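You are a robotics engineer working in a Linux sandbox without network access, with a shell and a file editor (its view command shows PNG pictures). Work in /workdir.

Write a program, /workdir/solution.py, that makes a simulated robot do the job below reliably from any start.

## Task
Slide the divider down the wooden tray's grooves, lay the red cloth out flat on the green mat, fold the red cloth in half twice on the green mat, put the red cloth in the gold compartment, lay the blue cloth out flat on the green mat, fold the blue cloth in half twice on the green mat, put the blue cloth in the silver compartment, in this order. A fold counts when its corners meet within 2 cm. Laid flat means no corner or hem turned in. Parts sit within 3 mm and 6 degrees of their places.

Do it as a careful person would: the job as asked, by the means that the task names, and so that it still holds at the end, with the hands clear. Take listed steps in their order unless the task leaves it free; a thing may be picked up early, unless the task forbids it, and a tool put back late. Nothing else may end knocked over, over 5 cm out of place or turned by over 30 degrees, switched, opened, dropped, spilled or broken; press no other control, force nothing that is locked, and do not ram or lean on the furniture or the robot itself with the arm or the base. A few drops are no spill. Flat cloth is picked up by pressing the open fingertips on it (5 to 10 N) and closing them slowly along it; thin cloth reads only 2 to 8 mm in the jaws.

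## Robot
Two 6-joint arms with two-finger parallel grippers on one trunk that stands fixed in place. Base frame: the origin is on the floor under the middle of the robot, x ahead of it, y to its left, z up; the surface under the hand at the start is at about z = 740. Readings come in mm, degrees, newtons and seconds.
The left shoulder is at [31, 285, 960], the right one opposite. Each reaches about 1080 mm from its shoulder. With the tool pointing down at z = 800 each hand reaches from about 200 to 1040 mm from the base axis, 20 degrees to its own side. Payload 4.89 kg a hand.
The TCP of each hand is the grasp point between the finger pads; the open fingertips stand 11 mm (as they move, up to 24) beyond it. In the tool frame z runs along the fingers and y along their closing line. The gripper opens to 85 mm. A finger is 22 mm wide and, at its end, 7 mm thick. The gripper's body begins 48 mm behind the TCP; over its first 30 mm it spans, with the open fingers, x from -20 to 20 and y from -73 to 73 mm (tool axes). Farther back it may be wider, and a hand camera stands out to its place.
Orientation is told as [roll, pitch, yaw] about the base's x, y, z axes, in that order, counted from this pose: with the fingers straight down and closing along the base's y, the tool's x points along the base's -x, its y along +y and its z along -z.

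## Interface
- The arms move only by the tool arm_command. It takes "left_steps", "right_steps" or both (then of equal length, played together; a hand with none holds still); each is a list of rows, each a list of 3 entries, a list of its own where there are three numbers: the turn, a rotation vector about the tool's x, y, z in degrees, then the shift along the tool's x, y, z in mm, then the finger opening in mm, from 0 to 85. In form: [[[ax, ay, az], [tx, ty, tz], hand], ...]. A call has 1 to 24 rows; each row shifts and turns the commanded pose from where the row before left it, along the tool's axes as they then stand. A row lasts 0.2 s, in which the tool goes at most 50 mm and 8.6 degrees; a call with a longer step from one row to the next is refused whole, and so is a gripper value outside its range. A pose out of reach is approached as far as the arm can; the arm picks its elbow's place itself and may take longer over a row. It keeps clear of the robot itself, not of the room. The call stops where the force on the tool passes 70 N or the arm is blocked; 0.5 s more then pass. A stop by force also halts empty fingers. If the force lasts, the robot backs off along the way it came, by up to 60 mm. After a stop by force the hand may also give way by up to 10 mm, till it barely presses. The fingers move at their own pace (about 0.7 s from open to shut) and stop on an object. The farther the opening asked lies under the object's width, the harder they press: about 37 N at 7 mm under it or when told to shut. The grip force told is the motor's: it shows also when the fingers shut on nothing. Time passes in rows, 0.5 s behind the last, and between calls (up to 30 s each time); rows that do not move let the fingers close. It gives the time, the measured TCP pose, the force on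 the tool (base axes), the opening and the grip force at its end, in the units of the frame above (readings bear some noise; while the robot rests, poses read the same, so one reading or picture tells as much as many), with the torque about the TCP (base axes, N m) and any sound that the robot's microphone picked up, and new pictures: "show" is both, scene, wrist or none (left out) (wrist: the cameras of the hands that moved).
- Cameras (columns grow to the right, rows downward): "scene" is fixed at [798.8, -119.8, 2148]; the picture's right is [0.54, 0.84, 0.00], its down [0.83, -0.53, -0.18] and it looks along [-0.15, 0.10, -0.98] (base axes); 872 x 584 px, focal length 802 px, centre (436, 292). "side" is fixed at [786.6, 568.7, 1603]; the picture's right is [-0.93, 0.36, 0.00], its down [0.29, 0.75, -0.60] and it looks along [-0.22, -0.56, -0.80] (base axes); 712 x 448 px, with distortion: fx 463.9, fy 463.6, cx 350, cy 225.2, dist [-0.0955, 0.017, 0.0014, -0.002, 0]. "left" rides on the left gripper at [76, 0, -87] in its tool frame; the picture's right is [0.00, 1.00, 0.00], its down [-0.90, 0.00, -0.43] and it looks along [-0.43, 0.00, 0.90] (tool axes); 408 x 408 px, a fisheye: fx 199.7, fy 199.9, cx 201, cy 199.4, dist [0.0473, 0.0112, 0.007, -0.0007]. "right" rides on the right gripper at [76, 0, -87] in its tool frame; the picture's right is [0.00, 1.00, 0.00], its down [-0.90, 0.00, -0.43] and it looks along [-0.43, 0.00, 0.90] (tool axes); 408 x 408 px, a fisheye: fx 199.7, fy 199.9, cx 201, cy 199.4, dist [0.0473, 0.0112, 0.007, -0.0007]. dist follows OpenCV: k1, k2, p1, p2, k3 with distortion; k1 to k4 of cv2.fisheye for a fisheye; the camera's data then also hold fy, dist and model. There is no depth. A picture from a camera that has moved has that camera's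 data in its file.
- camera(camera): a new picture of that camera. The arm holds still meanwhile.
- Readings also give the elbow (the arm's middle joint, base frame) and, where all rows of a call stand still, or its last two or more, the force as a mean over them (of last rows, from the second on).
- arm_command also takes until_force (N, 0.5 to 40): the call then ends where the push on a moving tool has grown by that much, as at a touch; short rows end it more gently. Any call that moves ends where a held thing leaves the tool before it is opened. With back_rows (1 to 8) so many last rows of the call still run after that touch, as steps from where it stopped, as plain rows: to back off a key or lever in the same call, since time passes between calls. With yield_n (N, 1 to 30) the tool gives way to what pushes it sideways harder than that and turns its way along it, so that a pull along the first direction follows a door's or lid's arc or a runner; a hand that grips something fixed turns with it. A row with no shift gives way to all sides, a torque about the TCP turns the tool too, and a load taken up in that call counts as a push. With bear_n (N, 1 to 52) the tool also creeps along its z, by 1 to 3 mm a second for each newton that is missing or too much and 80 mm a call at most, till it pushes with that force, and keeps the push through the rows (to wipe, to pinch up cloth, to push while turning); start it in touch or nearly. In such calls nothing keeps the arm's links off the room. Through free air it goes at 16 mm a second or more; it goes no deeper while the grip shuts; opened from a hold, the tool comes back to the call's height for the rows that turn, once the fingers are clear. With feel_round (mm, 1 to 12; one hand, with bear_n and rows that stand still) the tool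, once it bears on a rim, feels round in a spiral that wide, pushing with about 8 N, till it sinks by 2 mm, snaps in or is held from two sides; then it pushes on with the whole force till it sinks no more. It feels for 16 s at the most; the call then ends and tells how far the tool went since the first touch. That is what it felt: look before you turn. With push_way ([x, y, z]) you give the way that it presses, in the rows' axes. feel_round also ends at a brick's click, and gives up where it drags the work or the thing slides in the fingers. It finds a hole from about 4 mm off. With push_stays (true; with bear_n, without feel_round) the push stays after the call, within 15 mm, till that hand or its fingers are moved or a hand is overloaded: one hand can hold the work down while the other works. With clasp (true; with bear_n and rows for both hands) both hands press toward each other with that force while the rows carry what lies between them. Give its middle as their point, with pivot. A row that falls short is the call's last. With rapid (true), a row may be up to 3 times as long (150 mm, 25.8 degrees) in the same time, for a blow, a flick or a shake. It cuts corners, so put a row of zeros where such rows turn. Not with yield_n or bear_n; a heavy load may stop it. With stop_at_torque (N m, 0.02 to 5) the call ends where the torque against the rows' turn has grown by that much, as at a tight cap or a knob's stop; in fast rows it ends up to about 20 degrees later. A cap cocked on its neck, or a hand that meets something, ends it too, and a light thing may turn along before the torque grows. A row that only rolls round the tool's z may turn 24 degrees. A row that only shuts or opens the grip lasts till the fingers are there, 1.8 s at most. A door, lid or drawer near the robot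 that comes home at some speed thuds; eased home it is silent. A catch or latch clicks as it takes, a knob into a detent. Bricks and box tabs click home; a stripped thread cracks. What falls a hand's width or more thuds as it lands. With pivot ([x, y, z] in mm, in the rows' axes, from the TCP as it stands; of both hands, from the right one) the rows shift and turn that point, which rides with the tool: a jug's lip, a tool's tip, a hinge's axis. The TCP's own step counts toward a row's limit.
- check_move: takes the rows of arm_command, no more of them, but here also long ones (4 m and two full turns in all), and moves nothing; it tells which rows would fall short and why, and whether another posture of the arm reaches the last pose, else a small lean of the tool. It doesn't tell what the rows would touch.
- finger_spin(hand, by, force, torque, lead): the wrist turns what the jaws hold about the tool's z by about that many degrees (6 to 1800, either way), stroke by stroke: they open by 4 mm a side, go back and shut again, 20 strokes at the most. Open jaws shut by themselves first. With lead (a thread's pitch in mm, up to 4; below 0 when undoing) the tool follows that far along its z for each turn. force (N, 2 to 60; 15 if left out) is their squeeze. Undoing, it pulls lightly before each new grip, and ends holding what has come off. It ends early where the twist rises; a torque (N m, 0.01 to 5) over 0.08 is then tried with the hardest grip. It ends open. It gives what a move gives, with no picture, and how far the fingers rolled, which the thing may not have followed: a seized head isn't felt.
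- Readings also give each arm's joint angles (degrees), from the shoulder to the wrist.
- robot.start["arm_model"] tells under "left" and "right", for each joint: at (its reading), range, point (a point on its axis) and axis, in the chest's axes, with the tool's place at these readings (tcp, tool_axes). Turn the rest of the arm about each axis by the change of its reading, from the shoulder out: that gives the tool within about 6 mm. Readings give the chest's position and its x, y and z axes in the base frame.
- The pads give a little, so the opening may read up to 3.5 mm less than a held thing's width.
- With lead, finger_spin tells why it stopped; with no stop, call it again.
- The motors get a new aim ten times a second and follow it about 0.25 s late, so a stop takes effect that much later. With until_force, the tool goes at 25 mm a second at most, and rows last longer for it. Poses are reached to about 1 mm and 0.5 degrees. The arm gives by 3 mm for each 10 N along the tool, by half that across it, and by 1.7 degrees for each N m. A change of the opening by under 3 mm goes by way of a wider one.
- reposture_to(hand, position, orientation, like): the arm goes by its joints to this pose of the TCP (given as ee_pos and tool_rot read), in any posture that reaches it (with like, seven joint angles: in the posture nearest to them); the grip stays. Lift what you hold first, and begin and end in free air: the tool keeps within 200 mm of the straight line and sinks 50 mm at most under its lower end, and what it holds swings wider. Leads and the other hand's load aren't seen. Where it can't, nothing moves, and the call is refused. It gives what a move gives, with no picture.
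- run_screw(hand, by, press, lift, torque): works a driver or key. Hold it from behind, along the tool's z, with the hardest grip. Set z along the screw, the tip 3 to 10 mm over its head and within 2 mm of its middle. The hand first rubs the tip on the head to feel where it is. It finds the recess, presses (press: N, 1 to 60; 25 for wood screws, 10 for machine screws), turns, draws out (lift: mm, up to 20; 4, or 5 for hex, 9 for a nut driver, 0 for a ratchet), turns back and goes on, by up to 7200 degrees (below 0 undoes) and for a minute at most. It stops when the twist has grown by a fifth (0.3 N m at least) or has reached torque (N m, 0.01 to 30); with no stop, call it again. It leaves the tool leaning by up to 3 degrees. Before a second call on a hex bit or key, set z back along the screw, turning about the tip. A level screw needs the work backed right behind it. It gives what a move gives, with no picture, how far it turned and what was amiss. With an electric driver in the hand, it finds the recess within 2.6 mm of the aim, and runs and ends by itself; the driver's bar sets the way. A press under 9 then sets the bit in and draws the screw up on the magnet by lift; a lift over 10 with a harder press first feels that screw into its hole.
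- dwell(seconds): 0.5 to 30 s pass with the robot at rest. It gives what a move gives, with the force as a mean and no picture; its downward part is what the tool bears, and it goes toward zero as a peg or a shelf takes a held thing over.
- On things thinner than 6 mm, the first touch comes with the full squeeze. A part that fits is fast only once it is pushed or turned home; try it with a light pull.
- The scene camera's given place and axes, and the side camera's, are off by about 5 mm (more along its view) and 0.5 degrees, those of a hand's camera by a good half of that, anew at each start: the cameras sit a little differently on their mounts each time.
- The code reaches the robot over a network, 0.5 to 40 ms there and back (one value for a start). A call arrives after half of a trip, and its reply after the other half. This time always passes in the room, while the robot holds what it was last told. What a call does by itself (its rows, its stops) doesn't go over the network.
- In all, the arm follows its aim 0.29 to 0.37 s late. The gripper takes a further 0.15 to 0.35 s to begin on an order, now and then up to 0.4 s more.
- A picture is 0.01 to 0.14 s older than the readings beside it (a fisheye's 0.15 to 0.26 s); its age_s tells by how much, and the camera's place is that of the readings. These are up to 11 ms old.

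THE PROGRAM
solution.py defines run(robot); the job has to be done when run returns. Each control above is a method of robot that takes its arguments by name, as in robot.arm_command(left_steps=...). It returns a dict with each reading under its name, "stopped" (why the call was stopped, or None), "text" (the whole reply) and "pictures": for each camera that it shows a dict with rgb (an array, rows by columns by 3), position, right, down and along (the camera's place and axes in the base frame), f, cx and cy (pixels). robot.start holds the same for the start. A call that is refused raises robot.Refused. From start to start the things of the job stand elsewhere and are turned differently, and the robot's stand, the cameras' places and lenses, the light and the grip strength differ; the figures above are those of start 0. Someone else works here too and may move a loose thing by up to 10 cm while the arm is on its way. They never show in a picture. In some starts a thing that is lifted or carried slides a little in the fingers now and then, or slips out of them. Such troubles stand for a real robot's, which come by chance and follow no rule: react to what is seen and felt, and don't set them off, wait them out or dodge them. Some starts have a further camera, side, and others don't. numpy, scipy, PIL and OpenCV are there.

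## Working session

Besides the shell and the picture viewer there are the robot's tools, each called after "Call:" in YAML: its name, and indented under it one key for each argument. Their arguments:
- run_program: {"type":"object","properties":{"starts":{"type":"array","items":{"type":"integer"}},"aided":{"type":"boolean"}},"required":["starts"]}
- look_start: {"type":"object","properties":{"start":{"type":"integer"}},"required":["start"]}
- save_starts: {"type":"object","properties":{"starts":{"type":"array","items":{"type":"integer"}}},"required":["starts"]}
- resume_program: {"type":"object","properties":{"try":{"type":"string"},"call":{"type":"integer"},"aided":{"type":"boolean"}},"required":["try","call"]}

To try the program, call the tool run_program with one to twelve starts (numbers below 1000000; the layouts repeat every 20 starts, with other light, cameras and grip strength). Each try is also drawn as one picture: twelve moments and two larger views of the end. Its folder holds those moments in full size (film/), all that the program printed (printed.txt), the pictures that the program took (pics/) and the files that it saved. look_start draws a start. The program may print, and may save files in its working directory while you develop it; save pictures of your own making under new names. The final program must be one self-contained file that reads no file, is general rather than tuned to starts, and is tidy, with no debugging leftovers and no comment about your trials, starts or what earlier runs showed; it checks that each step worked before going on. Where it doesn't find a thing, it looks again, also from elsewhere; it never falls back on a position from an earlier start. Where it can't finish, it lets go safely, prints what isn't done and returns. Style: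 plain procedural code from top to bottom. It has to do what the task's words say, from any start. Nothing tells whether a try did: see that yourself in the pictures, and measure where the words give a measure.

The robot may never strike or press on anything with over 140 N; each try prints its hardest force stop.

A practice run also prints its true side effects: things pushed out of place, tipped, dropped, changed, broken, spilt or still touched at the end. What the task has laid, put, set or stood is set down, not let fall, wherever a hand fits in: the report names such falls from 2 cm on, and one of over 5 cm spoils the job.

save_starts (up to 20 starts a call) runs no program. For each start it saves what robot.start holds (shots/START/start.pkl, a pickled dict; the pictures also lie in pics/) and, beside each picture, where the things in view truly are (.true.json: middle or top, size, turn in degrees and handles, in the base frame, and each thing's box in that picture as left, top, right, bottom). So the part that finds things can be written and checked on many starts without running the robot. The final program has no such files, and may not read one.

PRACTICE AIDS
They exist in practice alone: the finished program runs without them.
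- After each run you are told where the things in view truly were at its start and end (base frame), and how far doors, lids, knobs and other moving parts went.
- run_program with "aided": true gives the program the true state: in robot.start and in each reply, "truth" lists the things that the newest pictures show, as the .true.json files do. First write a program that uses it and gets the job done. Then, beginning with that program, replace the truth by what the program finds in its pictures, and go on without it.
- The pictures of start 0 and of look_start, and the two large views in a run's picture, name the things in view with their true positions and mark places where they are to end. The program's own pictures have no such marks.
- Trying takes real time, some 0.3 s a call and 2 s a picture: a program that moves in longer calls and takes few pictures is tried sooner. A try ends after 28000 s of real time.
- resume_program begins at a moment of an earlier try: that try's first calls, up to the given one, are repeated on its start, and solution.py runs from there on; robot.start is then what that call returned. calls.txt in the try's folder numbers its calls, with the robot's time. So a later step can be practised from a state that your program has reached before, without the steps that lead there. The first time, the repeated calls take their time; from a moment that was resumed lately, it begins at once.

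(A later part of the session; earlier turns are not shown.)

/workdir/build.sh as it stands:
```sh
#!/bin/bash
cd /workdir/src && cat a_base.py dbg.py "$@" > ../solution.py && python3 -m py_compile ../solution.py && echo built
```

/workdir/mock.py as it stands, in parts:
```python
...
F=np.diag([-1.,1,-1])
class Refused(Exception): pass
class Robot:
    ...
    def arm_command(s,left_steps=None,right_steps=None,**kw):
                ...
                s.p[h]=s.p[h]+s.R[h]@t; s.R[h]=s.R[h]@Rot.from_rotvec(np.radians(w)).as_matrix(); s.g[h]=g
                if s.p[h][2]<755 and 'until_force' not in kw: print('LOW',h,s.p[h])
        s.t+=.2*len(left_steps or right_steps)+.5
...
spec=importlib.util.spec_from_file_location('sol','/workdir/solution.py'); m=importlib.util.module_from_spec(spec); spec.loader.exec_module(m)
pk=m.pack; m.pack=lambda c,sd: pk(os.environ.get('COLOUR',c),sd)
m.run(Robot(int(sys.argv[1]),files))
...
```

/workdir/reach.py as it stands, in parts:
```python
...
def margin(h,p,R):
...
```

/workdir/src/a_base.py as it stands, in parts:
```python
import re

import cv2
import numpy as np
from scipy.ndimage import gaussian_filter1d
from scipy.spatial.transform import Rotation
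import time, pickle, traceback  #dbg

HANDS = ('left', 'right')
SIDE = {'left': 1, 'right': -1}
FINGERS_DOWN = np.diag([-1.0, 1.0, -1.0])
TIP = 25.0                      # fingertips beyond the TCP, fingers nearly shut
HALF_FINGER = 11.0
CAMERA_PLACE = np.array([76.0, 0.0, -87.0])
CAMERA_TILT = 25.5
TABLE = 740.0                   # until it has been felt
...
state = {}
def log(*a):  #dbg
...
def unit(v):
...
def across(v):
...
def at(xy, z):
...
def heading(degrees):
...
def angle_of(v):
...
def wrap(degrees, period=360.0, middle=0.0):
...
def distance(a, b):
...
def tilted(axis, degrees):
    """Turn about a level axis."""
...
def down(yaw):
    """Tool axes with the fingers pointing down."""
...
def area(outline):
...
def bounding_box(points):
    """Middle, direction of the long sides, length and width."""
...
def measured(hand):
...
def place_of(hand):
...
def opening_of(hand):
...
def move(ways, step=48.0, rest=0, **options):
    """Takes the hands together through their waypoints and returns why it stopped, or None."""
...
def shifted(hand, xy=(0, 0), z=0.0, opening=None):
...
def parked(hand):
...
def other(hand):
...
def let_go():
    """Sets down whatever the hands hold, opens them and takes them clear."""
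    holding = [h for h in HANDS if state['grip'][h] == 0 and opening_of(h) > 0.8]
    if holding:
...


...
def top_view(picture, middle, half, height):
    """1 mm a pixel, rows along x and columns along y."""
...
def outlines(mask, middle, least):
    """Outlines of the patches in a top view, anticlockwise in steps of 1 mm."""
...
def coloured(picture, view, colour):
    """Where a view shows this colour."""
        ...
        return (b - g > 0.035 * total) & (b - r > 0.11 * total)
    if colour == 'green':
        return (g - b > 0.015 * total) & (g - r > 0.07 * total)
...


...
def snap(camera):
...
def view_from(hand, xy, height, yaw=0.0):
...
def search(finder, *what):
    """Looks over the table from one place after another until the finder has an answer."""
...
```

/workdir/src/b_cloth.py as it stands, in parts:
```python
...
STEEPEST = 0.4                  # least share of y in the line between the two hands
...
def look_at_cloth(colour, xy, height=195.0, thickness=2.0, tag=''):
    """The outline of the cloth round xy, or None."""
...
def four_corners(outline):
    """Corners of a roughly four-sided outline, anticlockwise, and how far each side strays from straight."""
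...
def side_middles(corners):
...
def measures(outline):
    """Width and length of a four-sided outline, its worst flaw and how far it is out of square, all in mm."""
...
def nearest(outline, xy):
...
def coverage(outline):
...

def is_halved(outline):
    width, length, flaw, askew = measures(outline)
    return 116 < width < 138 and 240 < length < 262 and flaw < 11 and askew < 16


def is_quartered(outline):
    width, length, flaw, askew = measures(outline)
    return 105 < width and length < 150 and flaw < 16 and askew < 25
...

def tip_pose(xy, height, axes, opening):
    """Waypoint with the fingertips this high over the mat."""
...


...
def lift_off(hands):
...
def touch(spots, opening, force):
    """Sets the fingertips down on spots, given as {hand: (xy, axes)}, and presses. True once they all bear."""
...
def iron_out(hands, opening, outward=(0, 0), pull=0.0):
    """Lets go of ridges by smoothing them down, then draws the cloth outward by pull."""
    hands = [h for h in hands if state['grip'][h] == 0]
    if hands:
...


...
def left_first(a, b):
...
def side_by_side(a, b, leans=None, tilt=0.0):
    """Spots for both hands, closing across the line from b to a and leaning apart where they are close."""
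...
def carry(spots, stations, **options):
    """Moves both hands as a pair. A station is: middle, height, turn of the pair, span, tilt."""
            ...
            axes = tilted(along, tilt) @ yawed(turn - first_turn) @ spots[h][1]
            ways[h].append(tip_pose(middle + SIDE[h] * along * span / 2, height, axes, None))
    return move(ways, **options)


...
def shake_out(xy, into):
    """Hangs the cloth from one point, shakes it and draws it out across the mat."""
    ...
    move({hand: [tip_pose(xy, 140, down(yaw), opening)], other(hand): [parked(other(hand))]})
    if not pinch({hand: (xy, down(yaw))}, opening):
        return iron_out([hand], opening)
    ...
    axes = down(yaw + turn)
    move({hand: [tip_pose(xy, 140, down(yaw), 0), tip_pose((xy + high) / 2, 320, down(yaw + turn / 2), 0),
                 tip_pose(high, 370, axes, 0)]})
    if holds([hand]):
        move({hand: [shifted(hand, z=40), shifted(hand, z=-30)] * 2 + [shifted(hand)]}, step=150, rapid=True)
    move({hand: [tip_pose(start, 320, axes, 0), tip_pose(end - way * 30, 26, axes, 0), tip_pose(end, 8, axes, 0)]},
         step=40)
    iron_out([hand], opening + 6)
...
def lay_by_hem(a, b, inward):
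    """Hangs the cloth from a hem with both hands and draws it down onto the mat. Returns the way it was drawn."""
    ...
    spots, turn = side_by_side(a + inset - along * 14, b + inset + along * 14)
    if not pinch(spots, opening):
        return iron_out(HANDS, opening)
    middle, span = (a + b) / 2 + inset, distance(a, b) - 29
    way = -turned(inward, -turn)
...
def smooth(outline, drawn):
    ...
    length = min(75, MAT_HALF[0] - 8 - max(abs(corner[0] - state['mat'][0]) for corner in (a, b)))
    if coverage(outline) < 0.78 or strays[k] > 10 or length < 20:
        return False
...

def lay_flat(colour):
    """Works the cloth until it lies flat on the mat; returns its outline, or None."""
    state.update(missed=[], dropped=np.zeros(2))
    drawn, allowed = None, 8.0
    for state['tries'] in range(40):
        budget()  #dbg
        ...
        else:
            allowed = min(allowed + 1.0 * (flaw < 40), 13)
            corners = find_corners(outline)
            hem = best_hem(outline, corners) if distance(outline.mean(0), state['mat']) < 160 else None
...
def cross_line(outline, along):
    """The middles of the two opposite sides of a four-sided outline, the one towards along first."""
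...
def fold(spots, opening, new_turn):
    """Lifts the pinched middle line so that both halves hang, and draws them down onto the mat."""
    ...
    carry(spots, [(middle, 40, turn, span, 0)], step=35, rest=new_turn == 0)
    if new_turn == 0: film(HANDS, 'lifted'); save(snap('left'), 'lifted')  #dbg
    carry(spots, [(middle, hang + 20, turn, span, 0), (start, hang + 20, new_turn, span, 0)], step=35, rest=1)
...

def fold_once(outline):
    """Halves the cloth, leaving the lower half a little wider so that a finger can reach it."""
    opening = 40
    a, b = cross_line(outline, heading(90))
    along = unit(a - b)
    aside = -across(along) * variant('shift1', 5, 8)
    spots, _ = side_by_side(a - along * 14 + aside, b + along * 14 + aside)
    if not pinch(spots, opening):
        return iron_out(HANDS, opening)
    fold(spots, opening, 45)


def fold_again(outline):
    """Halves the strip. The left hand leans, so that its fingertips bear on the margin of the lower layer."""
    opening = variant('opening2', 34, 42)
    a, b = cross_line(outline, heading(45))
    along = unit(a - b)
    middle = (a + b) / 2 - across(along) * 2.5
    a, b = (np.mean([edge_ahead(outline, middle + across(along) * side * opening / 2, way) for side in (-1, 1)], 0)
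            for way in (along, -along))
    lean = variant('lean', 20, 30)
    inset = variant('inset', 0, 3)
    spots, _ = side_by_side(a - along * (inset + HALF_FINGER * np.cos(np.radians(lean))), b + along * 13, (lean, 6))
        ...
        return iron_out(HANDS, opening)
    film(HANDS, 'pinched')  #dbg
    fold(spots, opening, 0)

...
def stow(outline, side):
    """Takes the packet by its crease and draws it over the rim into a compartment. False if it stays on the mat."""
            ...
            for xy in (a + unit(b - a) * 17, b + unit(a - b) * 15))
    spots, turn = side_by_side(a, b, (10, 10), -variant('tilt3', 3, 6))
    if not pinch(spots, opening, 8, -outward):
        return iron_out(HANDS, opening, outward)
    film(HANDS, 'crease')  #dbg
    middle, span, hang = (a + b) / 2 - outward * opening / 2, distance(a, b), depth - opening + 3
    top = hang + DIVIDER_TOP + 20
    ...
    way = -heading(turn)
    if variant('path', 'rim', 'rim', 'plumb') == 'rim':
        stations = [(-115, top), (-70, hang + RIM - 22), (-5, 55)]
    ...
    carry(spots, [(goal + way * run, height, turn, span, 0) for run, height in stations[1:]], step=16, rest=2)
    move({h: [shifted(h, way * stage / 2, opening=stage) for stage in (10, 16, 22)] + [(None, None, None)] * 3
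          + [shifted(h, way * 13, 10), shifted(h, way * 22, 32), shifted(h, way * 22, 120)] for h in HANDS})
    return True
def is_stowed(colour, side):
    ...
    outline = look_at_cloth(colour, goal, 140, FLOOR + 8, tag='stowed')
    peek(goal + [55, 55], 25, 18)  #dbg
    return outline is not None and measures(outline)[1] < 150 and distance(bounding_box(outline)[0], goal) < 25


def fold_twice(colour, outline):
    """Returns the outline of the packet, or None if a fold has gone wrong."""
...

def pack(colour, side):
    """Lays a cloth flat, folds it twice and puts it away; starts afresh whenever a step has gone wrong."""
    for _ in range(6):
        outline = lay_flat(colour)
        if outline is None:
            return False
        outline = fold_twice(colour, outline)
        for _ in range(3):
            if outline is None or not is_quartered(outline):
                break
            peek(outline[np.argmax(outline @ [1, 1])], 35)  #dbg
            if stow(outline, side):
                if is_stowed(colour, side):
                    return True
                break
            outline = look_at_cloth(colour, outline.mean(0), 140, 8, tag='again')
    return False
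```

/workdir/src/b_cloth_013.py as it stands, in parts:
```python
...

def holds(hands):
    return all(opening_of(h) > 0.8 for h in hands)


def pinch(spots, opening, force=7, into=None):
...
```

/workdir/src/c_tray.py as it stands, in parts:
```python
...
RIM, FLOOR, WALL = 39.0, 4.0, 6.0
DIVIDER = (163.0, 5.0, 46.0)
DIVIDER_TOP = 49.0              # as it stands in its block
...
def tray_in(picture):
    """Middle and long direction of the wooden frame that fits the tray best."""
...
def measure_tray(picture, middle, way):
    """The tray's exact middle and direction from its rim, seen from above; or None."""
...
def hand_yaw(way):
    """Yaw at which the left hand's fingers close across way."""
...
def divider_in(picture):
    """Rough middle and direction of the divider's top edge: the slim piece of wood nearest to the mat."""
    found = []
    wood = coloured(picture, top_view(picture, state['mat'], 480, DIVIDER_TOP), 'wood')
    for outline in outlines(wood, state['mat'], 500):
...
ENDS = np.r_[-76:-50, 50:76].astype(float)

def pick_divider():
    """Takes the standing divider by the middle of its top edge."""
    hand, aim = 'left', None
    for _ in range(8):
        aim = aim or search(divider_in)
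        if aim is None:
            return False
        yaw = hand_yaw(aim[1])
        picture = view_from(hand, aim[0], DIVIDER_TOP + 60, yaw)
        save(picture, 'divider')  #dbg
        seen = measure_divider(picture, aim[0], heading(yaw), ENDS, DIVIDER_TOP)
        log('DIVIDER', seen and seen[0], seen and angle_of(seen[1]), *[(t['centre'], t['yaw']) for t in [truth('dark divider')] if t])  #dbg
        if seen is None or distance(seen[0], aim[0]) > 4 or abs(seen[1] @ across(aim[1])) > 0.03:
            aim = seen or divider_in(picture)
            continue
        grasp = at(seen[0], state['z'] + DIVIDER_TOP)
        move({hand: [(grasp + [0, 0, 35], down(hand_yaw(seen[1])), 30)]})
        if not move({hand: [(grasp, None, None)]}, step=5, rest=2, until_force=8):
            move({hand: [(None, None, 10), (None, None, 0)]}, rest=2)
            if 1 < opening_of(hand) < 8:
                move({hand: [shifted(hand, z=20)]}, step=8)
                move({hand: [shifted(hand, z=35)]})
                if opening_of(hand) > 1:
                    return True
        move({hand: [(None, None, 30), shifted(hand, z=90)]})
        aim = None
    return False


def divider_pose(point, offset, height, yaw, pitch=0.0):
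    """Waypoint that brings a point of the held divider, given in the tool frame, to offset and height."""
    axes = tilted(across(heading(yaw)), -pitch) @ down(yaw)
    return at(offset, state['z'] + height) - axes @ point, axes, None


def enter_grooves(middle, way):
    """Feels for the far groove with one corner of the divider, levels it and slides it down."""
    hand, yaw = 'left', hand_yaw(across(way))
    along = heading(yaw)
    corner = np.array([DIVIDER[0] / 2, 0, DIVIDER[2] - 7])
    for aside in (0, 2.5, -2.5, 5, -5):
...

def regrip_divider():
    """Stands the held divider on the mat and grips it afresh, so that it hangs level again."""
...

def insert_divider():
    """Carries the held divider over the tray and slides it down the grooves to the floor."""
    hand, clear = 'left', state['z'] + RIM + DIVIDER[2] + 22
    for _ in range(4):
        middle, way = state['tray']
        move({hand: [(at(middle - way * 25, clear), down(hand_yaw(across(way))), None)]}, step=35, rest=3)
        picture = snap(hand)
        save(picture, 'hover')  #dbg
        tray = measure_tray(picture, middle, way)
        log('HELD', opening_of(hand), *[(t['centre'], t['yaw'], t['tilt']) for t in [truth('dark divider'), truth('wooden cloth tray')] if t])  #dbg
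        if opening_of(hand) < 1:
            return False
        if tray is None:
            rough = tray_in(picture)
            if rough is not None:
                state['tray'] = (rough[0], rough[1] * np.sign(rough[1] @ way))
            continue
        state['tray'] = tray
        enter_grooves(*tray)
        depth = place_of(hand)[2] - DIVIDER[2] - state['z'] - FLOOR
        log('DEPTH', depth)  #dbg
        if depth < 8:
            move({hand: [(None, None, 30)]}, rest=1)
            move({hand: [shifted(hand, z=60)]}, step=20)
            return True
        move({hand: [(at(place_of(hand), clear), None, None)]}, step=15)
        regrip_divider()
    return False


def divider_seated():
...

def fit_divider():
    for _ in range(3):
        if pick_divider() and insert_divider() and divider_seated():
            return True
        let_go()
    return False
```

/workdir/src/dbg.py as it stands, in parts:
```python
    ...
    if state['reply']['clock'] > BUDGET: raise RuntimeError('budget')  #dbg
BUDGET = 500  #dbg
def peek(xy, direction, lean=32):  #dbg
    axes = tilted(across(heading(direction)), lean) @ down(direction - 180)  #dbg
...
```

View /workdir/pics/a.png

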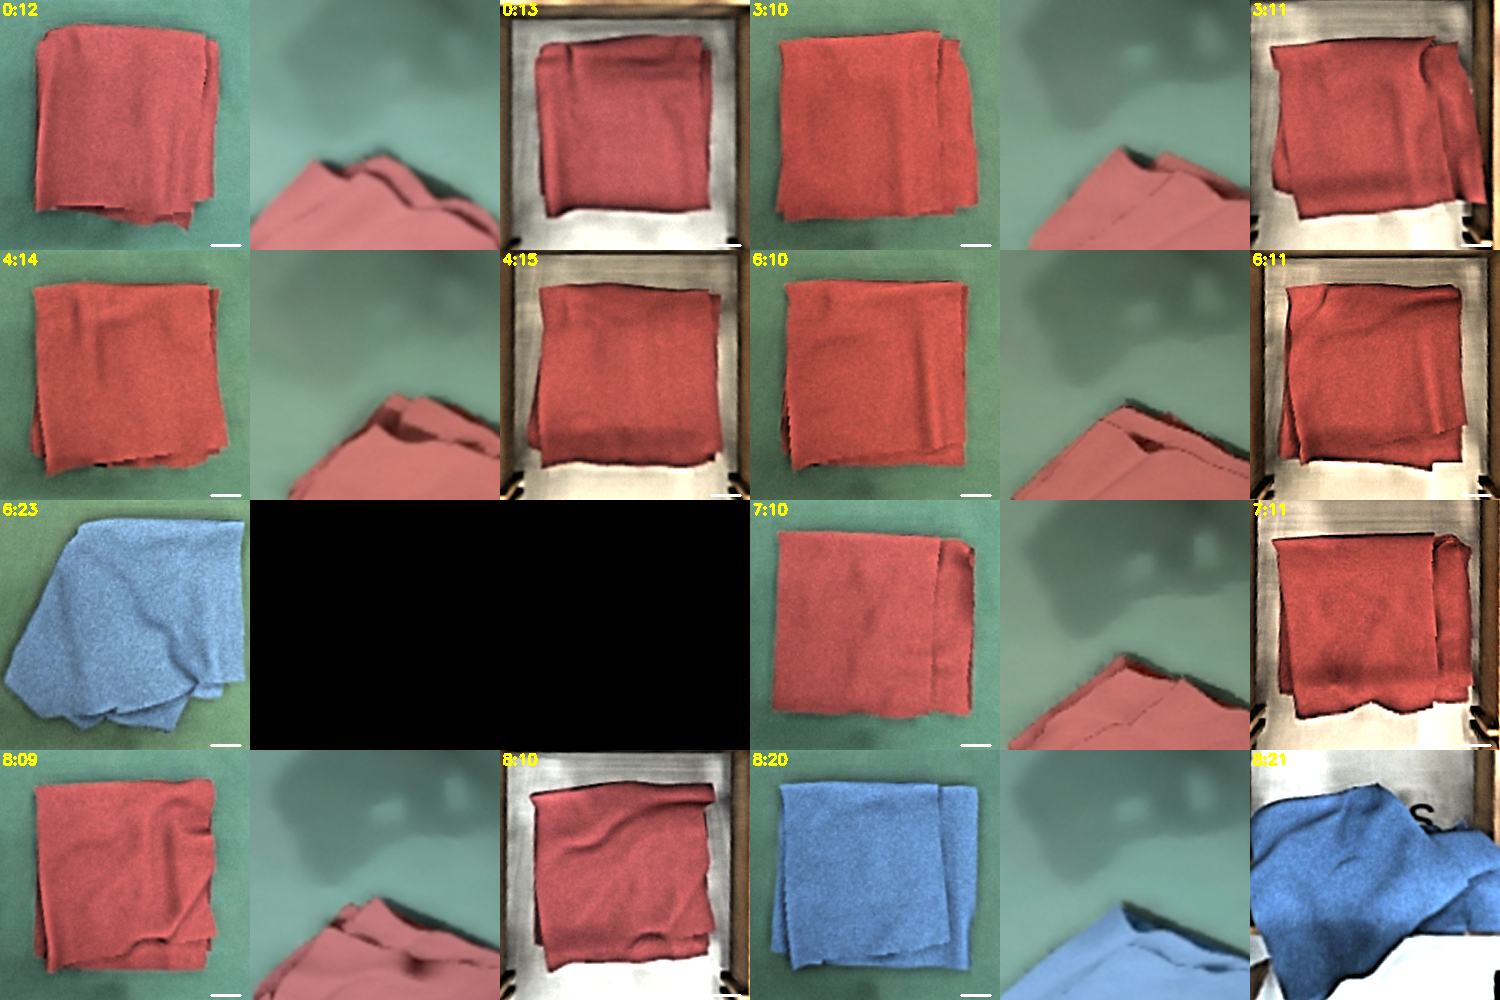

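```bash
cd /workdir/src; cp b_cloth.py b_cloth_016.py; cp c_tray.py c_tray_015.py; python3 - <<'E'
import re
def sub(f,a,b,n=1):
    s=open(f).read(); assert s.count(a)>=1,(f,a); assert n==0 or s.count(a)==n,(f,a,s.count(a)); open(f,'w').write(s.replace(a,b))
def subfn(f,name,new):
    s=open(f).read(); m=re.search(r'^def %s\(.*?(?=^def |^# -----|^[A-Z_]+ = |\Z)'%name,s,re.S|re.M); assert m,name
    open(f,'w').write(s[:m.start()]+(new.strip('\n')+'\n\n\n' if new else '')+s[m.end():])
open('/workdir/ed.py','w').write('''import re
def sub(f,a,b,n=1):
    f='/workdir/src/'+f; s=open(f).read(); assert s.count(a)>=1,(f,a); assert n==0 or s.count(a)==n,(f,a,s.count(a)); open(f,'w').write(s.replace(a,b))
def subfn(f,name,new):
    f='/workdir/src/'+f; s=open(f).read(); m=re.search(r'^def %s\\(.*?(?=^def |^# -----|^[A-Z_]+ = |\\Z)'%name,s,re.S|re.M); assert m,name
    open(f,'w').write(s[:m.start()]+(new.strip('\\n')+'\\n\\n\\n' if new else '')+s[m.end():])
''')
A,B,C='a_base.py','b_cloth.py','c_tray.py'
sub(A,"HALF_FINGER = 11.0\n","HALF_FINGER = 11.0\nGENTLE = 1.9                    # opening at which several layers of cloth are held lightly\n")
sub(A,"if state['grip'][h] == 0 and opening_of(h) > 0.8]","if state['grip'][h] <= GENTLE and opening_of(h) > 0.8]")
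sub(A,"    if colour == 'green':","    if colour == 'dark wood':\n        return (r - b > 0.05 * total) & (g - b > 0.11 * (r - b)) & (g - b < 0.41 * (r - b))\n    if colour == 'green':")
subfn(B,'holds','''
def holds(hands):
    return all(state['grip'][h] <= GENTLE and opening_of(h) > 0.8 for h in hands)
''')
subfn(B,'squeeze','''
def squeeze(hands, least):
    """Shuts the fingers anew where they have come to rest with less than this force."""
    for wider in (4.5, 6, 7.5):
        weak = [h for h in hands if holds([h]) and state['reply'][h + '_gripper_force'] < least]
        if weak:
            before = [(opening_of(h), state['reply'][h + '_gripper_force']) for h in weak]  #dbg
            move({h: [(None, None, max(wider, opening_of(h) - 1))] for h in weak}, rest=1)
            move({h: [(None, None, 0)] for h in weak}, rest=1)
            log('SQUEEZE', wider, before, [(opening_of(h), state['reply'][h + '_gripper_force']) for h in weak])  #dbg
''')
subfn(B,'pinch','''
def pinch(spots, opening, gentle=False, force=7, pinned=(0, 0)):
    """Gathers a ridge of cloth between the fingers. The finger on the side of pinned stays where it is."""
    if not touch(spots, opening, force):
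        state['missed'] += [xy for xy, _ in spots.values()]
        log('PINCH', 'no touch')  #dbg
        return False
    log('MOMENT', [(state['reply'][h + '_moment'], state['reply'][h + '_wrist_force']) for h in spots])  #dbg
    last, shut, least = (9, GENTLE, 3) if gentle else (5.5, 0, 13)
    stages = [*np.linspace(opening, last, round((opening - last) / 5.5) + 1)[1:], shut]
    move({h: [shifted(h, np.multiply(pinned, (opening - stage) / 2), opening=stage) for stage in stages]
          for h in spots}, rest=2, bear_n=force)
    if max(opening_of(h) for h in spots) > 3.2:
        move({h: [shifted(h, z=3)] for h in spots}, rest=3)
    squeeze(spots, least)
    log('PINCH', [opening_of(h) for h in spots], [round(state['reply'][h + '_gripper_force']) for h in spots])  #dbg
    state['missed'] += [spots[h][0] for h in spots if not holds([h])]
    return holds(spots)
''')
sub(B,"hands = [h for h in hands if state['grip'][h] == 0]","hands = [h for h in hands if state['grip'][h] <= GENTLE]")
sub(B,"if not pinch({hand: (xy, down(yaw))}, opening):","if not pinch({hand: (xy, down(yaw))}, opening, gentle=True):")
sub(B,"""tip_pose(xy, 140, down(yaw), 0), tip_pose((xy + high) / 2, 320, down(yaw + turn / 2), 0),
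                 tip_pose(high, 370, axes, 0)]})""","""tip_pose(xy, 140, down(yaw)), tip_pose((xy + high) / 2, 320, down(yaw + turn / 2)),
                 tip_pose(high, 370, axes)]})""")
sub(B,"""[tip_pose(start, 320, axes, 0), tip_pose(end - way * 30, 26, axes, 0), tip_pose(end, 8, axes, 0)]},
         step=40)""","""[tip_pose(start, 320, axes), tip_pose(end - way * 30, 26, axes), tip_pose(end, 8, axes)]}, step=40)""")
sub(B,"def tip_pose(xy, height, axes, opening):","def tip_pose(xy, height, axes, opening=None):")
sub(B,"height, axes, None))\n    return move(ways","height, axes))\n    return move(ways")
sub(B,"""    if not pinch(spots, opening):
        return iron_out(HANDS, opening)
    middle, span = (a + b) / 2 + inset""","""    if not pinch(spots, opening, gentle=True):
        return iron_out(HANDS, opening)
    middle, span = (a + b) / 2 + inset""")
sub(B,"strays[k] > 10","strays[k] > 15")
sub(B,"def lay_flat(colour):",'''def wipe_corner(outline):
    """Holds the cloth down with one hand and strokes its bluntest corner outward with the other."""
    corner = max(four_corners(outline)[0], key=lambda corner: distance(corner, nearest(outline, corner)))
    outward = unit(corner - outline.mean(0))
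    start = nearest(outline, corner) - outward * 16
    blunt = distance(corner, nearest(outline, corner))
    if blunt < 7 or abs(outward[1]) < STEEPEST:
        return False
    log('WIPE', blunt)  #dbg
    spots, _ = side_by_side(*left_first(start, start - outward * 125))
    hand = 'left' if outward[1] > 0 else 'right'
    if touch(spots, 4, 6):
        move({hand: [shifted(hand, outward * (30 + 2 * blunt))], other(hand): [shifted(other(hand))]},
             step=7, rest=1, bear_n=6)
        lift_off(HANDS)
    return True


def lay_flat(colour):''')
sub(B,"    drawn, allowed = None, 8.0\n","    drawn, wiped, allowed = None, False, 8.0\n")
sub(B,"""        else:
            allowed = min(""","""        elif not wiped and coverage(outline) > 0.93 and wipe_corner(outline):
            wiped = True
        else:
            wiped = False
            allowed = min(""")
subfn(B,'fold_once','''
def fold_once(outline):
    opening = variant('opening1', 40, 40, 34)
    a, b = cross_line(outline, heading(90))
    along = unit(a - b)
    aside = -across(along) * variant('shift1', 0, 2)
    spots, _ = side_by_side(a - along * 14 + aside, b + along * 14 + aside)
    if not pinch(spots, opening):
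        return iron_out(HANDS, opening)
    fold(spots, opening, 45)
''')
sub(B,"variant('opening2', 34, 42)","variant('opening2', 42, 42, 36)")
sub(B,"middle = (a + b) / 2 - across(along) * 2.5","middle = (a + b) / 2")
sub(B,"lean = variant('lean', 20, 30)","lean = 30")
sub(B,"inset = variant('inset', 0, 3)","inset = variant('inset', 0, -2)")
sub(B,"""    spots, turn = side_by_side(a, b, (10, 10), -variant('tilt3', 3, 6))
    if not pinch(spots, opening, 8, -outward):""","""    spots, turn = side_by_side(a, b, (6, 16), -3)
    if not pinch(spots, opening, force=8, pinned=-outward):""")
s=open(B).read()
i=s.index("    if variant('path'"); j=s.index("    move({h: [shifted(h, way * stage / 2, opening=stage)")
s=s[:i]+'''    if variant('path', 'rim', 'plumb') == 'rim':
        stations = [(-100, hang + DIVIDER_TOP + 4, -28), (-70, hang + RIM - 22, -24), (-5, 55, -12)]
    else:
        stations = [(-62, hang + 14, -22), (-35, hang - 12, -18), (15, 35, -10)]
    stations.append((hang - depth / 2 + 2, FLOOR + 12, -4))
    carry(spots, [(goal - way * 30, top, turn, span, -24)], step=30, rest=1)
    carry(spots, [(goal + way * stations[0][0], stations[0][1], turn, span, stations[0][2])], step=16, rest=2)
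    state['aim'] = {h: measured(h) for h in HANDS}
    carry(spots, [(goal + way * run, height, turn, span, tilt) for run, height, tilt in stations[1:]], step=16, rest=2)
'''+s[j:]
s=s.replace("shifted(h, way * 22, 120)] for h in HANDS})","shifted(h, way * 22, 100)] for h in HANDS})")
s=s.replace("    film(HANDS, 'crease')  #dbg\n","").replace("    film(HANDS, 'pinched')  #dbg\n","")
s=s.replace("film(HANDS, 'lifted'); save(snap('left'), 'lifted')","save(snap('left'), 'lifted')")
s=s.replace("    peek(goal + [55, 55], 25, 18)  #dbg\n","    closeup(goal + [58, 58], 45, 12, 60, 'tray'); closeup(goal + [58, 58], 225, 0, 60, 'tray')  #dbg\n")
open(B,'w').write(s)
subfn(B,'is_halved','''
def is_halved(outline):
    width, length, flaw, askew = measures(outline)
    corners = four_corners(outline)[0]
    ends = np.sort(np.linalg.norm(corners - np.roll(corners, -1, 0), axis=1))[:2]
    return 116 < ends[0] and ends[1] < 134 and 240 < length < 262 and flaw < 11 and askew < 16
''')
subfn(B,'fold_twice','''
def unfold(outline):
    """Takes a badly folded cloth by the free edge or the free corner of its top layer and spreads it."""
    corners = four_corners(outline)[0]
    if coverage(outline) > 0.8:
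        return None
    if coverage(outline) > 0.44:
        k = np.argmax(side_middles(corners) @ heading(45))
        a, b = corners[k], corners[(k + 1) % 4]
        inward = across(unit(b - a))
        return lay_by_hem(*left_first(a + inward * 6, b + inward * 6), inward)
    corner = outline[np.argmax(outline @ heading(45))]
    return shake_out(corner - heading(45) * 42, -heading(45))


def fold_twice(colour, outline):
    """Returns the cloth's outline after both folds, or after the one that has gone wrong."""
    fold_once(outline)
    outline = look_at_cloth(colour, state['mat'], 195, 3, tag='once')
    if outline is not None and is_halved(outline):  #dbg
        for k in (-1, 1): closeup(outline[np.argmax(outline @ heading(45 + 45 * k))], 45 + 20 * k, 15, 30, 'strip')  #dbg
    for _ in range(3):
        if outline is None or not is_halved(outline):
            break
        fold_again(outline)
        outline = look_at_cloth(colour, state['mat'], 195, 3, tag='after')
    if outline is not None and area(outline) < 22000:
        outline = look_at_cloth(colour, outline.mean(0), 140, 8, tag='again')
    return outline
''')
subfn(B,'pack','''
def pack(colour, side):
    """Lays a cloth flat, folds it twice and puts it away; starts afresh whenever a step has gone wrong."""
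    drawn = None
    for _ in range(8):
        outline = lay_flat(colour, drawn)
        if outline is None:
            return False
        outline = fold_twice(colour, outline)
        for _ in range(3):
            if outline is None or not is_quartered(outline):
                break
            for d, lean in ((45, 0), (45, 28), (5, 18), (85, 18), (225, 0)): closeup(outline[np.argmax(outline @ [1, 1])], d, lean, 34, 'packet')  #dbg
            if stow(outline, side):
                if is_stowed(colour, side):
                    return True
                outline = None
                break
            outline = look_at_cloth(colour, outline.mean(0), 140, 8, tag='again')
        drawn = None if outline is None else unfold(outline)
    return False
''')
sub(B,"def lay_flat(colour):","def lay_flat(colour, drawn):")
sub(B,"    drawn, wiped, allowed = None, False, 8.0\n","    wiped, allowed = False, 8.0\n")
s=open('dbg.py').read()
s=s[:s.index('def peek')]+'''def closeup(xy, direction, lean, height, tag):  #dbg
    axes = tilted(across(heading(direction)), lean) @ down(direction - 180)  #dbg
    pose = tip_pose(xy + heading(direction) * 22, height, axes, 85)  #dbg
    move({'left': [(pose[0] + [0, 0, 25], axes, 85), pose], 'right': [parked('right')] * 2}, rest=2)  #dbg
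    n = state['q'] = state.get('q', 0) + 1  #dbg
    pickle.dump(dict(pic=snap('left'), xy=xy, direction=direction, lean=lean, look=state['n'], z=state['z']), open('q%03d_%s.pkl' % (n, tag), 'wb'))  #dbg
    move({'left': [shifted('left', z=30)]})  #dbg
'''
s=s.replace('BUDGET = 500','BUDGET = 620')
open('dbg.py','w').write(s)

# divider
sub(C,"wood = coloured(picture, top_view(picture, state['mat'], 480, DIVIDER_TOP), 'wood')","wood = coloured(picture, top_view(picture, state['mat'], 480, state['top']), 'wood')")
subfn(C,'pick_divider','''
def pick_divider():
    """Takes the standing divider by the middle of its top edge."""
    hand, aim, unseen = 'left', None, 0
    for _ in range(8):
        aim = aim or search(divider_in)
        if aim is None or unseen == 3:
            return False
        yaw = hand_yaw(aim[1])
        picture = view_from(hand, aim[0], state['top'] + 60, yaw)
        save(picture, 'divider')  #dbg
        seen = measure_divider(picture, aim[0], heading(yaw), ENDS, state['top'])
        log('DIVIDER', seen and seen[0], seen and angle_of(seen[1]), *[(t['centre'], t['yaw']) for t in [truth('dark divider')] if t])  #dbg
        if seen is None or distance(seen[0], aim[0]) > 4 or abs(seen[1] @ across(aim[1])) > 0.03:
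            aim, unseen = seen or divider_in(picture), unseen + (seen is None)
            continue
        grasp = at(seen[0], state['z'] + state['top'])
        move({hand: [(grasp + [0, 0, 35], down(hand_yaw(seen[1])), 30)]})
        if not move({hand: [(grasp, None, None)]}, step=5, rest=2, until_force=8):
            move({hand: [(None, None, 10), (None, None, 0)]}, rest=2)
            if 1 < opening_of(hand) < 8:
                move({hand: [shifted(hand, z=20)]}, step=8)
                state['top'] = DIVIDER[2]
                move({hand: [shifted(hand, z=35)]})
                if opening_of(hand) > 1:
                    return True
        move({hand: [(None, None, 30), shifted(hand, z=90)]})
        aim = None
    return False


def plate_in(picture):
    """Both ends of the divider's broad face, which are the higher the wider they look; or None."""
    dark = coloured(picture, top_view(picture, state['mat'], 480, DIVIDER[1]), 'dark wood').astype(np.uint8)
    dark = cv2.morphologyEx(dark, cv2.MORPH_OPEN, cv2.getStructuringElement(cv2.MORPH_ELLIPSE, (15, 15)))
    for outline in sorted(outlines(dark, state['mat'], 3000), key=area, reverse=True):
        middle, way, length, width = bounding_box(outline)
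        if 90 < length < 260 and 35 < width < 90:
            along, aside = (outline - middle) @ way, (outline - middle) @ across(way)
            sides = [(np.abs(along) < 0.38 * length) & (sign * aside > 0) for sign in (1, -1)]
            ends = []
            for end in (-length / 2, length / 2):
                a, b = (np.polyval(np.polyfit(along[side], aside[side], 1), end) for side in sides)
                ray = at(middle + way * end + across(way) * (a + b) / 2, state['z'] + DIVIDER[1]) - picture['position']
                ends.append(picture['position'] + ray * min(1, DIVIDER[2] / max(a - b - 1, 1)))
            return np.array(ends)
    return None


def find_fallen_divider():
    """The middle of the fallen divider's upper face and the direction of its length; or None."""
    ends = search(plate_in)
    for _ in range(2):
        if ends is None:
            return None
        yaw = hand_yaw((ends[1] - ends[0])[:2])
        picture = view_from('left', ends.mean(0)[:2] + heading(yaw) * CAMERA_PLACE[0], 135, yaw)
        save(picture, 'plate')  #dbg
        ends = plate_in(picture)
        log('PLATE', ends, *[(t['centre'], t['yaw'], t['tilt']) for t in [truth('dark divider')] if t])  #dbg
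    if ends is None:
        return None
    if ends[:, 2].max() < state['z'] + 18:
        ends[:, 2] = state['z'] + DIVIDER[1]
    return ends.mean(0), unit(ends[1] - ends[0])


def grip_width(hand, point, way):
    """Grips the fallen divider across its width at a point of its upper face, and lifts it."""
    yaw = wrap(angle_of(way), 180, -45 * SIDE[hand])
    axes = tilted(across(unit(way[:2])), -np.degrees(np.arcsin(way[2]))) @ down(yaw)
    inward = axes[:, 2]
    move({hand: [(point - inward * 130, axes, 64), (point - inward * 32, None, None)],
          other(hand): [parked(other(hand))] * 2}, rest=1)
    move({hand: [(point - inward * 5, None, None)]}, step=3, until_force=3)
    relief = 3.5 + 0.3 * max(0, state['reply'][hand + '_wrist_force'][2])
    move({hand: [(place_of(hand) - inward * relief, None, None), (None, None, 52), (None, None, 36)]}, rest=3)
    held = 40 < opening_of(hand) < 50
    log('WIDTH', opening_of(hand))  #dbg
    move({hand: [shifted(hand, z=20, opening=None if held else 64), shifted(hand, z=110)]}, step=20)
    return held and opening_of(hand) > 40


def hand_over():
    """Passes the divider from the right hand, which has it by its width, to the left, which takes its top edge."""
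    way, middle = heading(20), at(state['mat'], state['z'] + 150)
    giver, taker = tilted(way, 45) @ down(20), tilted(way, -45) @ down(-160)
    edge = middle - taker[:, 2] * DIVIDER[2] / 2
    move({'right': [(middle - at(way, 0) * 58 - giver[:, 2] * 20.5, giver, None)],
          'left': [(edge - taker[:, 2] * 150, taker, 30)]}, step=35)
    if opening_of('right') > 40 and not move({'left': [(edge - taker[:, 2] * 40, None, None)]}, rest=1):
        if not move({'left': [(edge, None, None)]}, step=5, rest=1, until_force=8):
            move({'left': [(None, None, 10), (None, None, 0)]}, rest=2)
    taken = 1 < opening_of('left') < 8
    log('HANDOVER', opening_of('left'), opening_of('right'))  #dbg
    if taken:
        move({'right': [(None, None, 66)]}, rest=2)
        move({'right': [(place_of('right') - giver[:, 2] * 90, None, None), parked('right')]})
    else:
        move({'left': [(None, None, 30), (edge - taker[:, 2] * 150, None, None), parked('left')]})
    return taken


def lay_divider(hand):
    """Lays the divider, held by its width, on the middle of the mat."""
    axes = down(20)
    move({hand: [(at(state['mat'], state['z'] + 130), axes, None), (at(state['mat'], state['z'] + 60), None, None)]},
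         step=35)
    move({hand: [(at(state['mat'], state['z'] + TIP - 1), None, None)]}, step=5, rest=1, until_force=15)
    move({hand: [(None, None, 64), (None, None, 64), shifted(hand, z=100)]})


def stand_divider():
    """Stands the divider, held by its top edge, on the mat and lets go of it."""
    hand, z = 'left', state['z'] + DIVIDER[2]
    axes = down(hand_yaw(across(state['tray'][1])))
    move({hand: [(at(state['mat'], z + RIM + 22), axes, None), (at(state['mat'], z + 25), None, None)]}, step=35)
    move({hand: [(at(state['mat'], z - 8), None, None)]}, step=4, until_force=6)
    move({hand: [(None, None, 9)]}, rest=2)
    move({hand: [(None, None, 30), shifted(hand, z=70)]}, step=20)


def raise_divider():
    """Brings a fallen divider to the middle of the mat, or from there onto its edge. False if none lies about."""
    found = find_fallen_divider()
    if found is None:
        return False
    middle, way = found
    if way[2] != 0 or distance(middle[:2], state['mat']) > 130:
        if grip_width('left', middle, way):
            lay_divider('left')
    elif grip_width('right', middle - at(heading(wrap(angle_of(way), 180, 45)), 0) * 58, way):
        stand_divider() if hand_over() else lay_divider('right')
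    return True
''')
subfn(C,'regrip_divider','')
subfn(C,'insert_divider','''
def insert_divider():
    """Carries the held divider over the tray and slides it down the grooves to the floor."""
    hand, clear = 'left', state['z'] + RIM + DIVIDER[2] + 22
    for _ in range(3):
        middle, way = state['tray']
        move({hand: [(at(middle - way * 25, clear), down(hand_yaw(across(way))), None)]}, step=35, rest=3)
        picture = snap(hand)
        save(picture, 'hover')  #dbg
        tray = measure_tray(picture, middle, way)
        log('HELD', opening_of(hand), *[(t['centre'], t['yaw'], t['tilt']) for t in [truth('dark divider'), truth('wooden cloth tray')] if t])  #dbg
        if opening_of(hand) < 1:
            return False
        if tray is not None:
            state['tray'] = tray
            enter_grooves(*tray)
            depth = place_of(hand)[2] - DIVIDER[2] - state['z'] - FLOOR
            log('DEPTH', depth)  #dbg
            if depth < 8:
                move({hand: [(None, None, 30)]}, rest=1)
                move({hand: [shifted(hand, z=60)]}, step=20)
                return True
            break
        rough = tray_in(picture)
        if rough is not None:
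            state['tray'] = (rough[0], rough[1] * np.sign(rough[1] @ way))
    move({hand: [(at(place_of(hand), clear), None, None)]}, step=15)
    stand_divider()
    return False
''')
subfn(C,'fit_divider','''
def fit_divider():
    state['top'] = DIVIDER_TOP
    for attempt in range(10):
        if attempt and raise_divider():
            continue
        if pick_divider() and insert_divider() and divider_seated():
            return True
    return False
''')
E
cd ..; python3 - <<'E'
s=open('mock.py').read()
s=s.replace("class Refused","from reach import margin\nclass Refused",1)
s=s.replace("                if s.p[h][2]<755","                if margin(h,s.p[h],s.R[h])<12: print('REACH',h,s.p[h].round(),round(margin(h,s.p[h],s.R[h])),inspect.stack()[2].function,inspect.stack()[3].function)\n                if s.p[h][2]<755")
s=s.replace("pk=m.pack; m.pack=lambda c,sd: pk(os.environ.get('COLOUR',c),sd)","pk=m.pack; m.pack=lambda c,sd: pk(os.environ.get('COLOUR',c),int(os.environ.get('SIDE',sd)))")
open('mock.py','w').write(s)
E
./build.sh c_tray.py b_cloth.py e15.py; R=runs/016_start4; SIDE=1 python3 mock.py 0 $R/v01.pkl $R/v02.pkl $R/v11.pkl $R/v12.pkl $R/v13.pkl $R/v14.pkl $R/v15.pkl | head -70
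```

```text
built
Not done: folding the red cloth and putting it in the gold compartment
Not done: folding the blue cloth and putting it in the silver compartment
   2.1 SEARCH mat_in left 0 [614.5, 13.0]
   5.0 MOUNT right [1.7, -0.7, -4.3]
   7.9 MOUNT left [1.7, -0.7, -4.3]
  13.1 MAT Z 740.6
  16.1 TRAY SCORE 0.9990000128746033
  16.1 SEARCH tray_in left 0 [[612.0, 334.0], [1.0, 0.0]]
  19.2 TRAY [612.8, 331.5] 0.113 [353.7, 178.8]
  19.2 LABELS [5.3, 4.1]
  22.3 SEARCH divider_in left 0 [[839.6, 49.4], [-0.563, -0.826]]
  26.2 DIVIDER None None [[853.0, 51.0, 767.0], -119.0]
  27.3 BAR width 4.9 end [892.3, 124.1]
  27.3 DIVIDER [853.2, 52.6] -118.7 [[853.0, 51.0, 767.0], -119.0]
  36.7 TRAY [613.8, 330.2] -0.013 [354.7, 179.4]
  36.7 HELD 1.8 [[853.0, 51.0, 767.0], -119.0, 0] [[614.0, 330.0, 760.0], -90.0, 0]
  40.4 ENTER 0 False 0
  45.7 DEPTH 0.0
  48.8 BAR width 5.2 end [612.8, 420.4]
  53.8 PROUD True -3.0
  57.6 LOOK 1 it0 top 800.0
  60.5 SEARCH cloth_in left 0 [549.1, -295.0]
  63.4 LOOK 2 pile area 13032.8 box [141.6, 138.9] mid [540.1, -294.3] top 800.0
  63.4 FLAW 99 0.202
  63.4 HEM None
  68.2 MOMENT [[[0, 0, 0], [0, 0, 7]]]
  70.1 PINCH [1.9] [40]
  84.6 LOOK 3 it1 area 65270.4 box [260.8, 258.3] mid [622.6, 6.1] top 800.0
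  84.6 UNEVEN blunt [1.9, 2.1, 2.6, 3.3] stray [2.3, 1.4, 2.3, 5.0] short [-1.9, -5.0, -3.3, -3.2, -4.0, -4.8] askew 2.7
  84.6 FLAW 6.5 1.0
  84.6 VARIANT opening1 40
  84.6 VARIANT shift1 2
  89.7 MOMENT [[[0, 0, 0], [0, 0, 7]], [[0, 0, 0], [0, 0, 7]]]
  92.0 PINCH [1.8, 1.8] [40, 40]
 104.5 LOOK 4 once area 34071.0 box [269.4, 139.9] mid [620.4, 21.6] top 800.0
 104.5 MEASURES 130.6 261.2 stray [4.4, 3.0, 2.4, 7.2] blunt [3.1, 1.3, 4.5, 8.1] askew 1.1 sides [261.0, 124.6, 261.5, 136.5]
 104.5 MEASURES 130.6 261.2 stray [4.4, 3.0, 2.4, 7.2] blunt [3.1, 1.3, 4.5, 8.1] askew 1.1 sides [261.0, 124.6, 261.5, 136.5]
 104.5 MEASURES 130.6 261.2 stray [4.4, 3.0, 2.4, 7.2] blunt [3.1, 1.3, 4.5, 8.1] askew 1.1 sides [261.0, 124.6, 261.5, 136.5]
 110.6 MOMENT [[[0, 0, 0], [0, 0, 7]], [[0, 0, 0], [0, 0, 7]]]
 112.3 PINCH [1.9, 1.9] [40, 40]
 120.0 VARIANT pull 12
 127.4 LOOK 5 it0 area 17529.5 box [142.3, 137.2] mid [620.1, 9.5] top 800.0
 127.4 FLAW 99 0.272
 127.4 HEM [[557.1, 75.0], [557.3, -56.6], [1.0, 0.002]]
 132.5 MOMENT [[[0, 0, 0], [0, 0, 7]], [[0, 0, 0], [0, 0, 7]]]
 134.2 PINCH [1.9, 1.9] [40, 40]
 137.6 SPAN 275.4 from 102.6
 143.0 VARIANT pull 12
 150.4 LOOK 6 it1 area 17933.5 box [144.5, 140.2] mid [619.9, 8.4] top 800.0
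 150.4 FLAW 99 0.278
 150.4 HEM [[556.2, 77.1], [556.2, -57.9], [1.0, 0.001]]
 155.5 MOMENT [[[0, 0, 0], [0, 0, 7]], [[0, 0, 0], [0, 0, 7]]]
 157.2 PINCH [1.9, 1.9] [40, 40]
 160.8 SPAN 275.4 from 106.1
 166.2 VARIANT pull 0
 173.4 LOOK 7 it2 top 800.0
 176.3 SEARCH cloth_in left 0 [549.1, -295.0]
 179.2 LOOK 8 pile area 12144.9 box [144.8, 126.0] mid [542.3, -300.4] top 800.0
 179.2 FLAW 99 0.188
 179.2 HEM None
 183.6 MOMENT [[[0, 0, 0], [0, 0, 7]]]
 185.5 PINCH [1.9] [40]
 199.8 LOOK 9 it3 top 800.0
 202.7 SEARCH cloth_in left 0 [549.1, -295.0]
 205.6 LOOK 10 pile area 12144.9 box [144.8, 126.0] mid [542.3, -300.4] top 800.0
 205.6 FLAW 99 0.188
 205.6 HEM None
 210.0 MOMENT [[[0, 0, 0], [0, 0, 7]]]
 211.9 PINCH [1.9] [40]
 226.2 LOOK 11 it4 top 800.0
```

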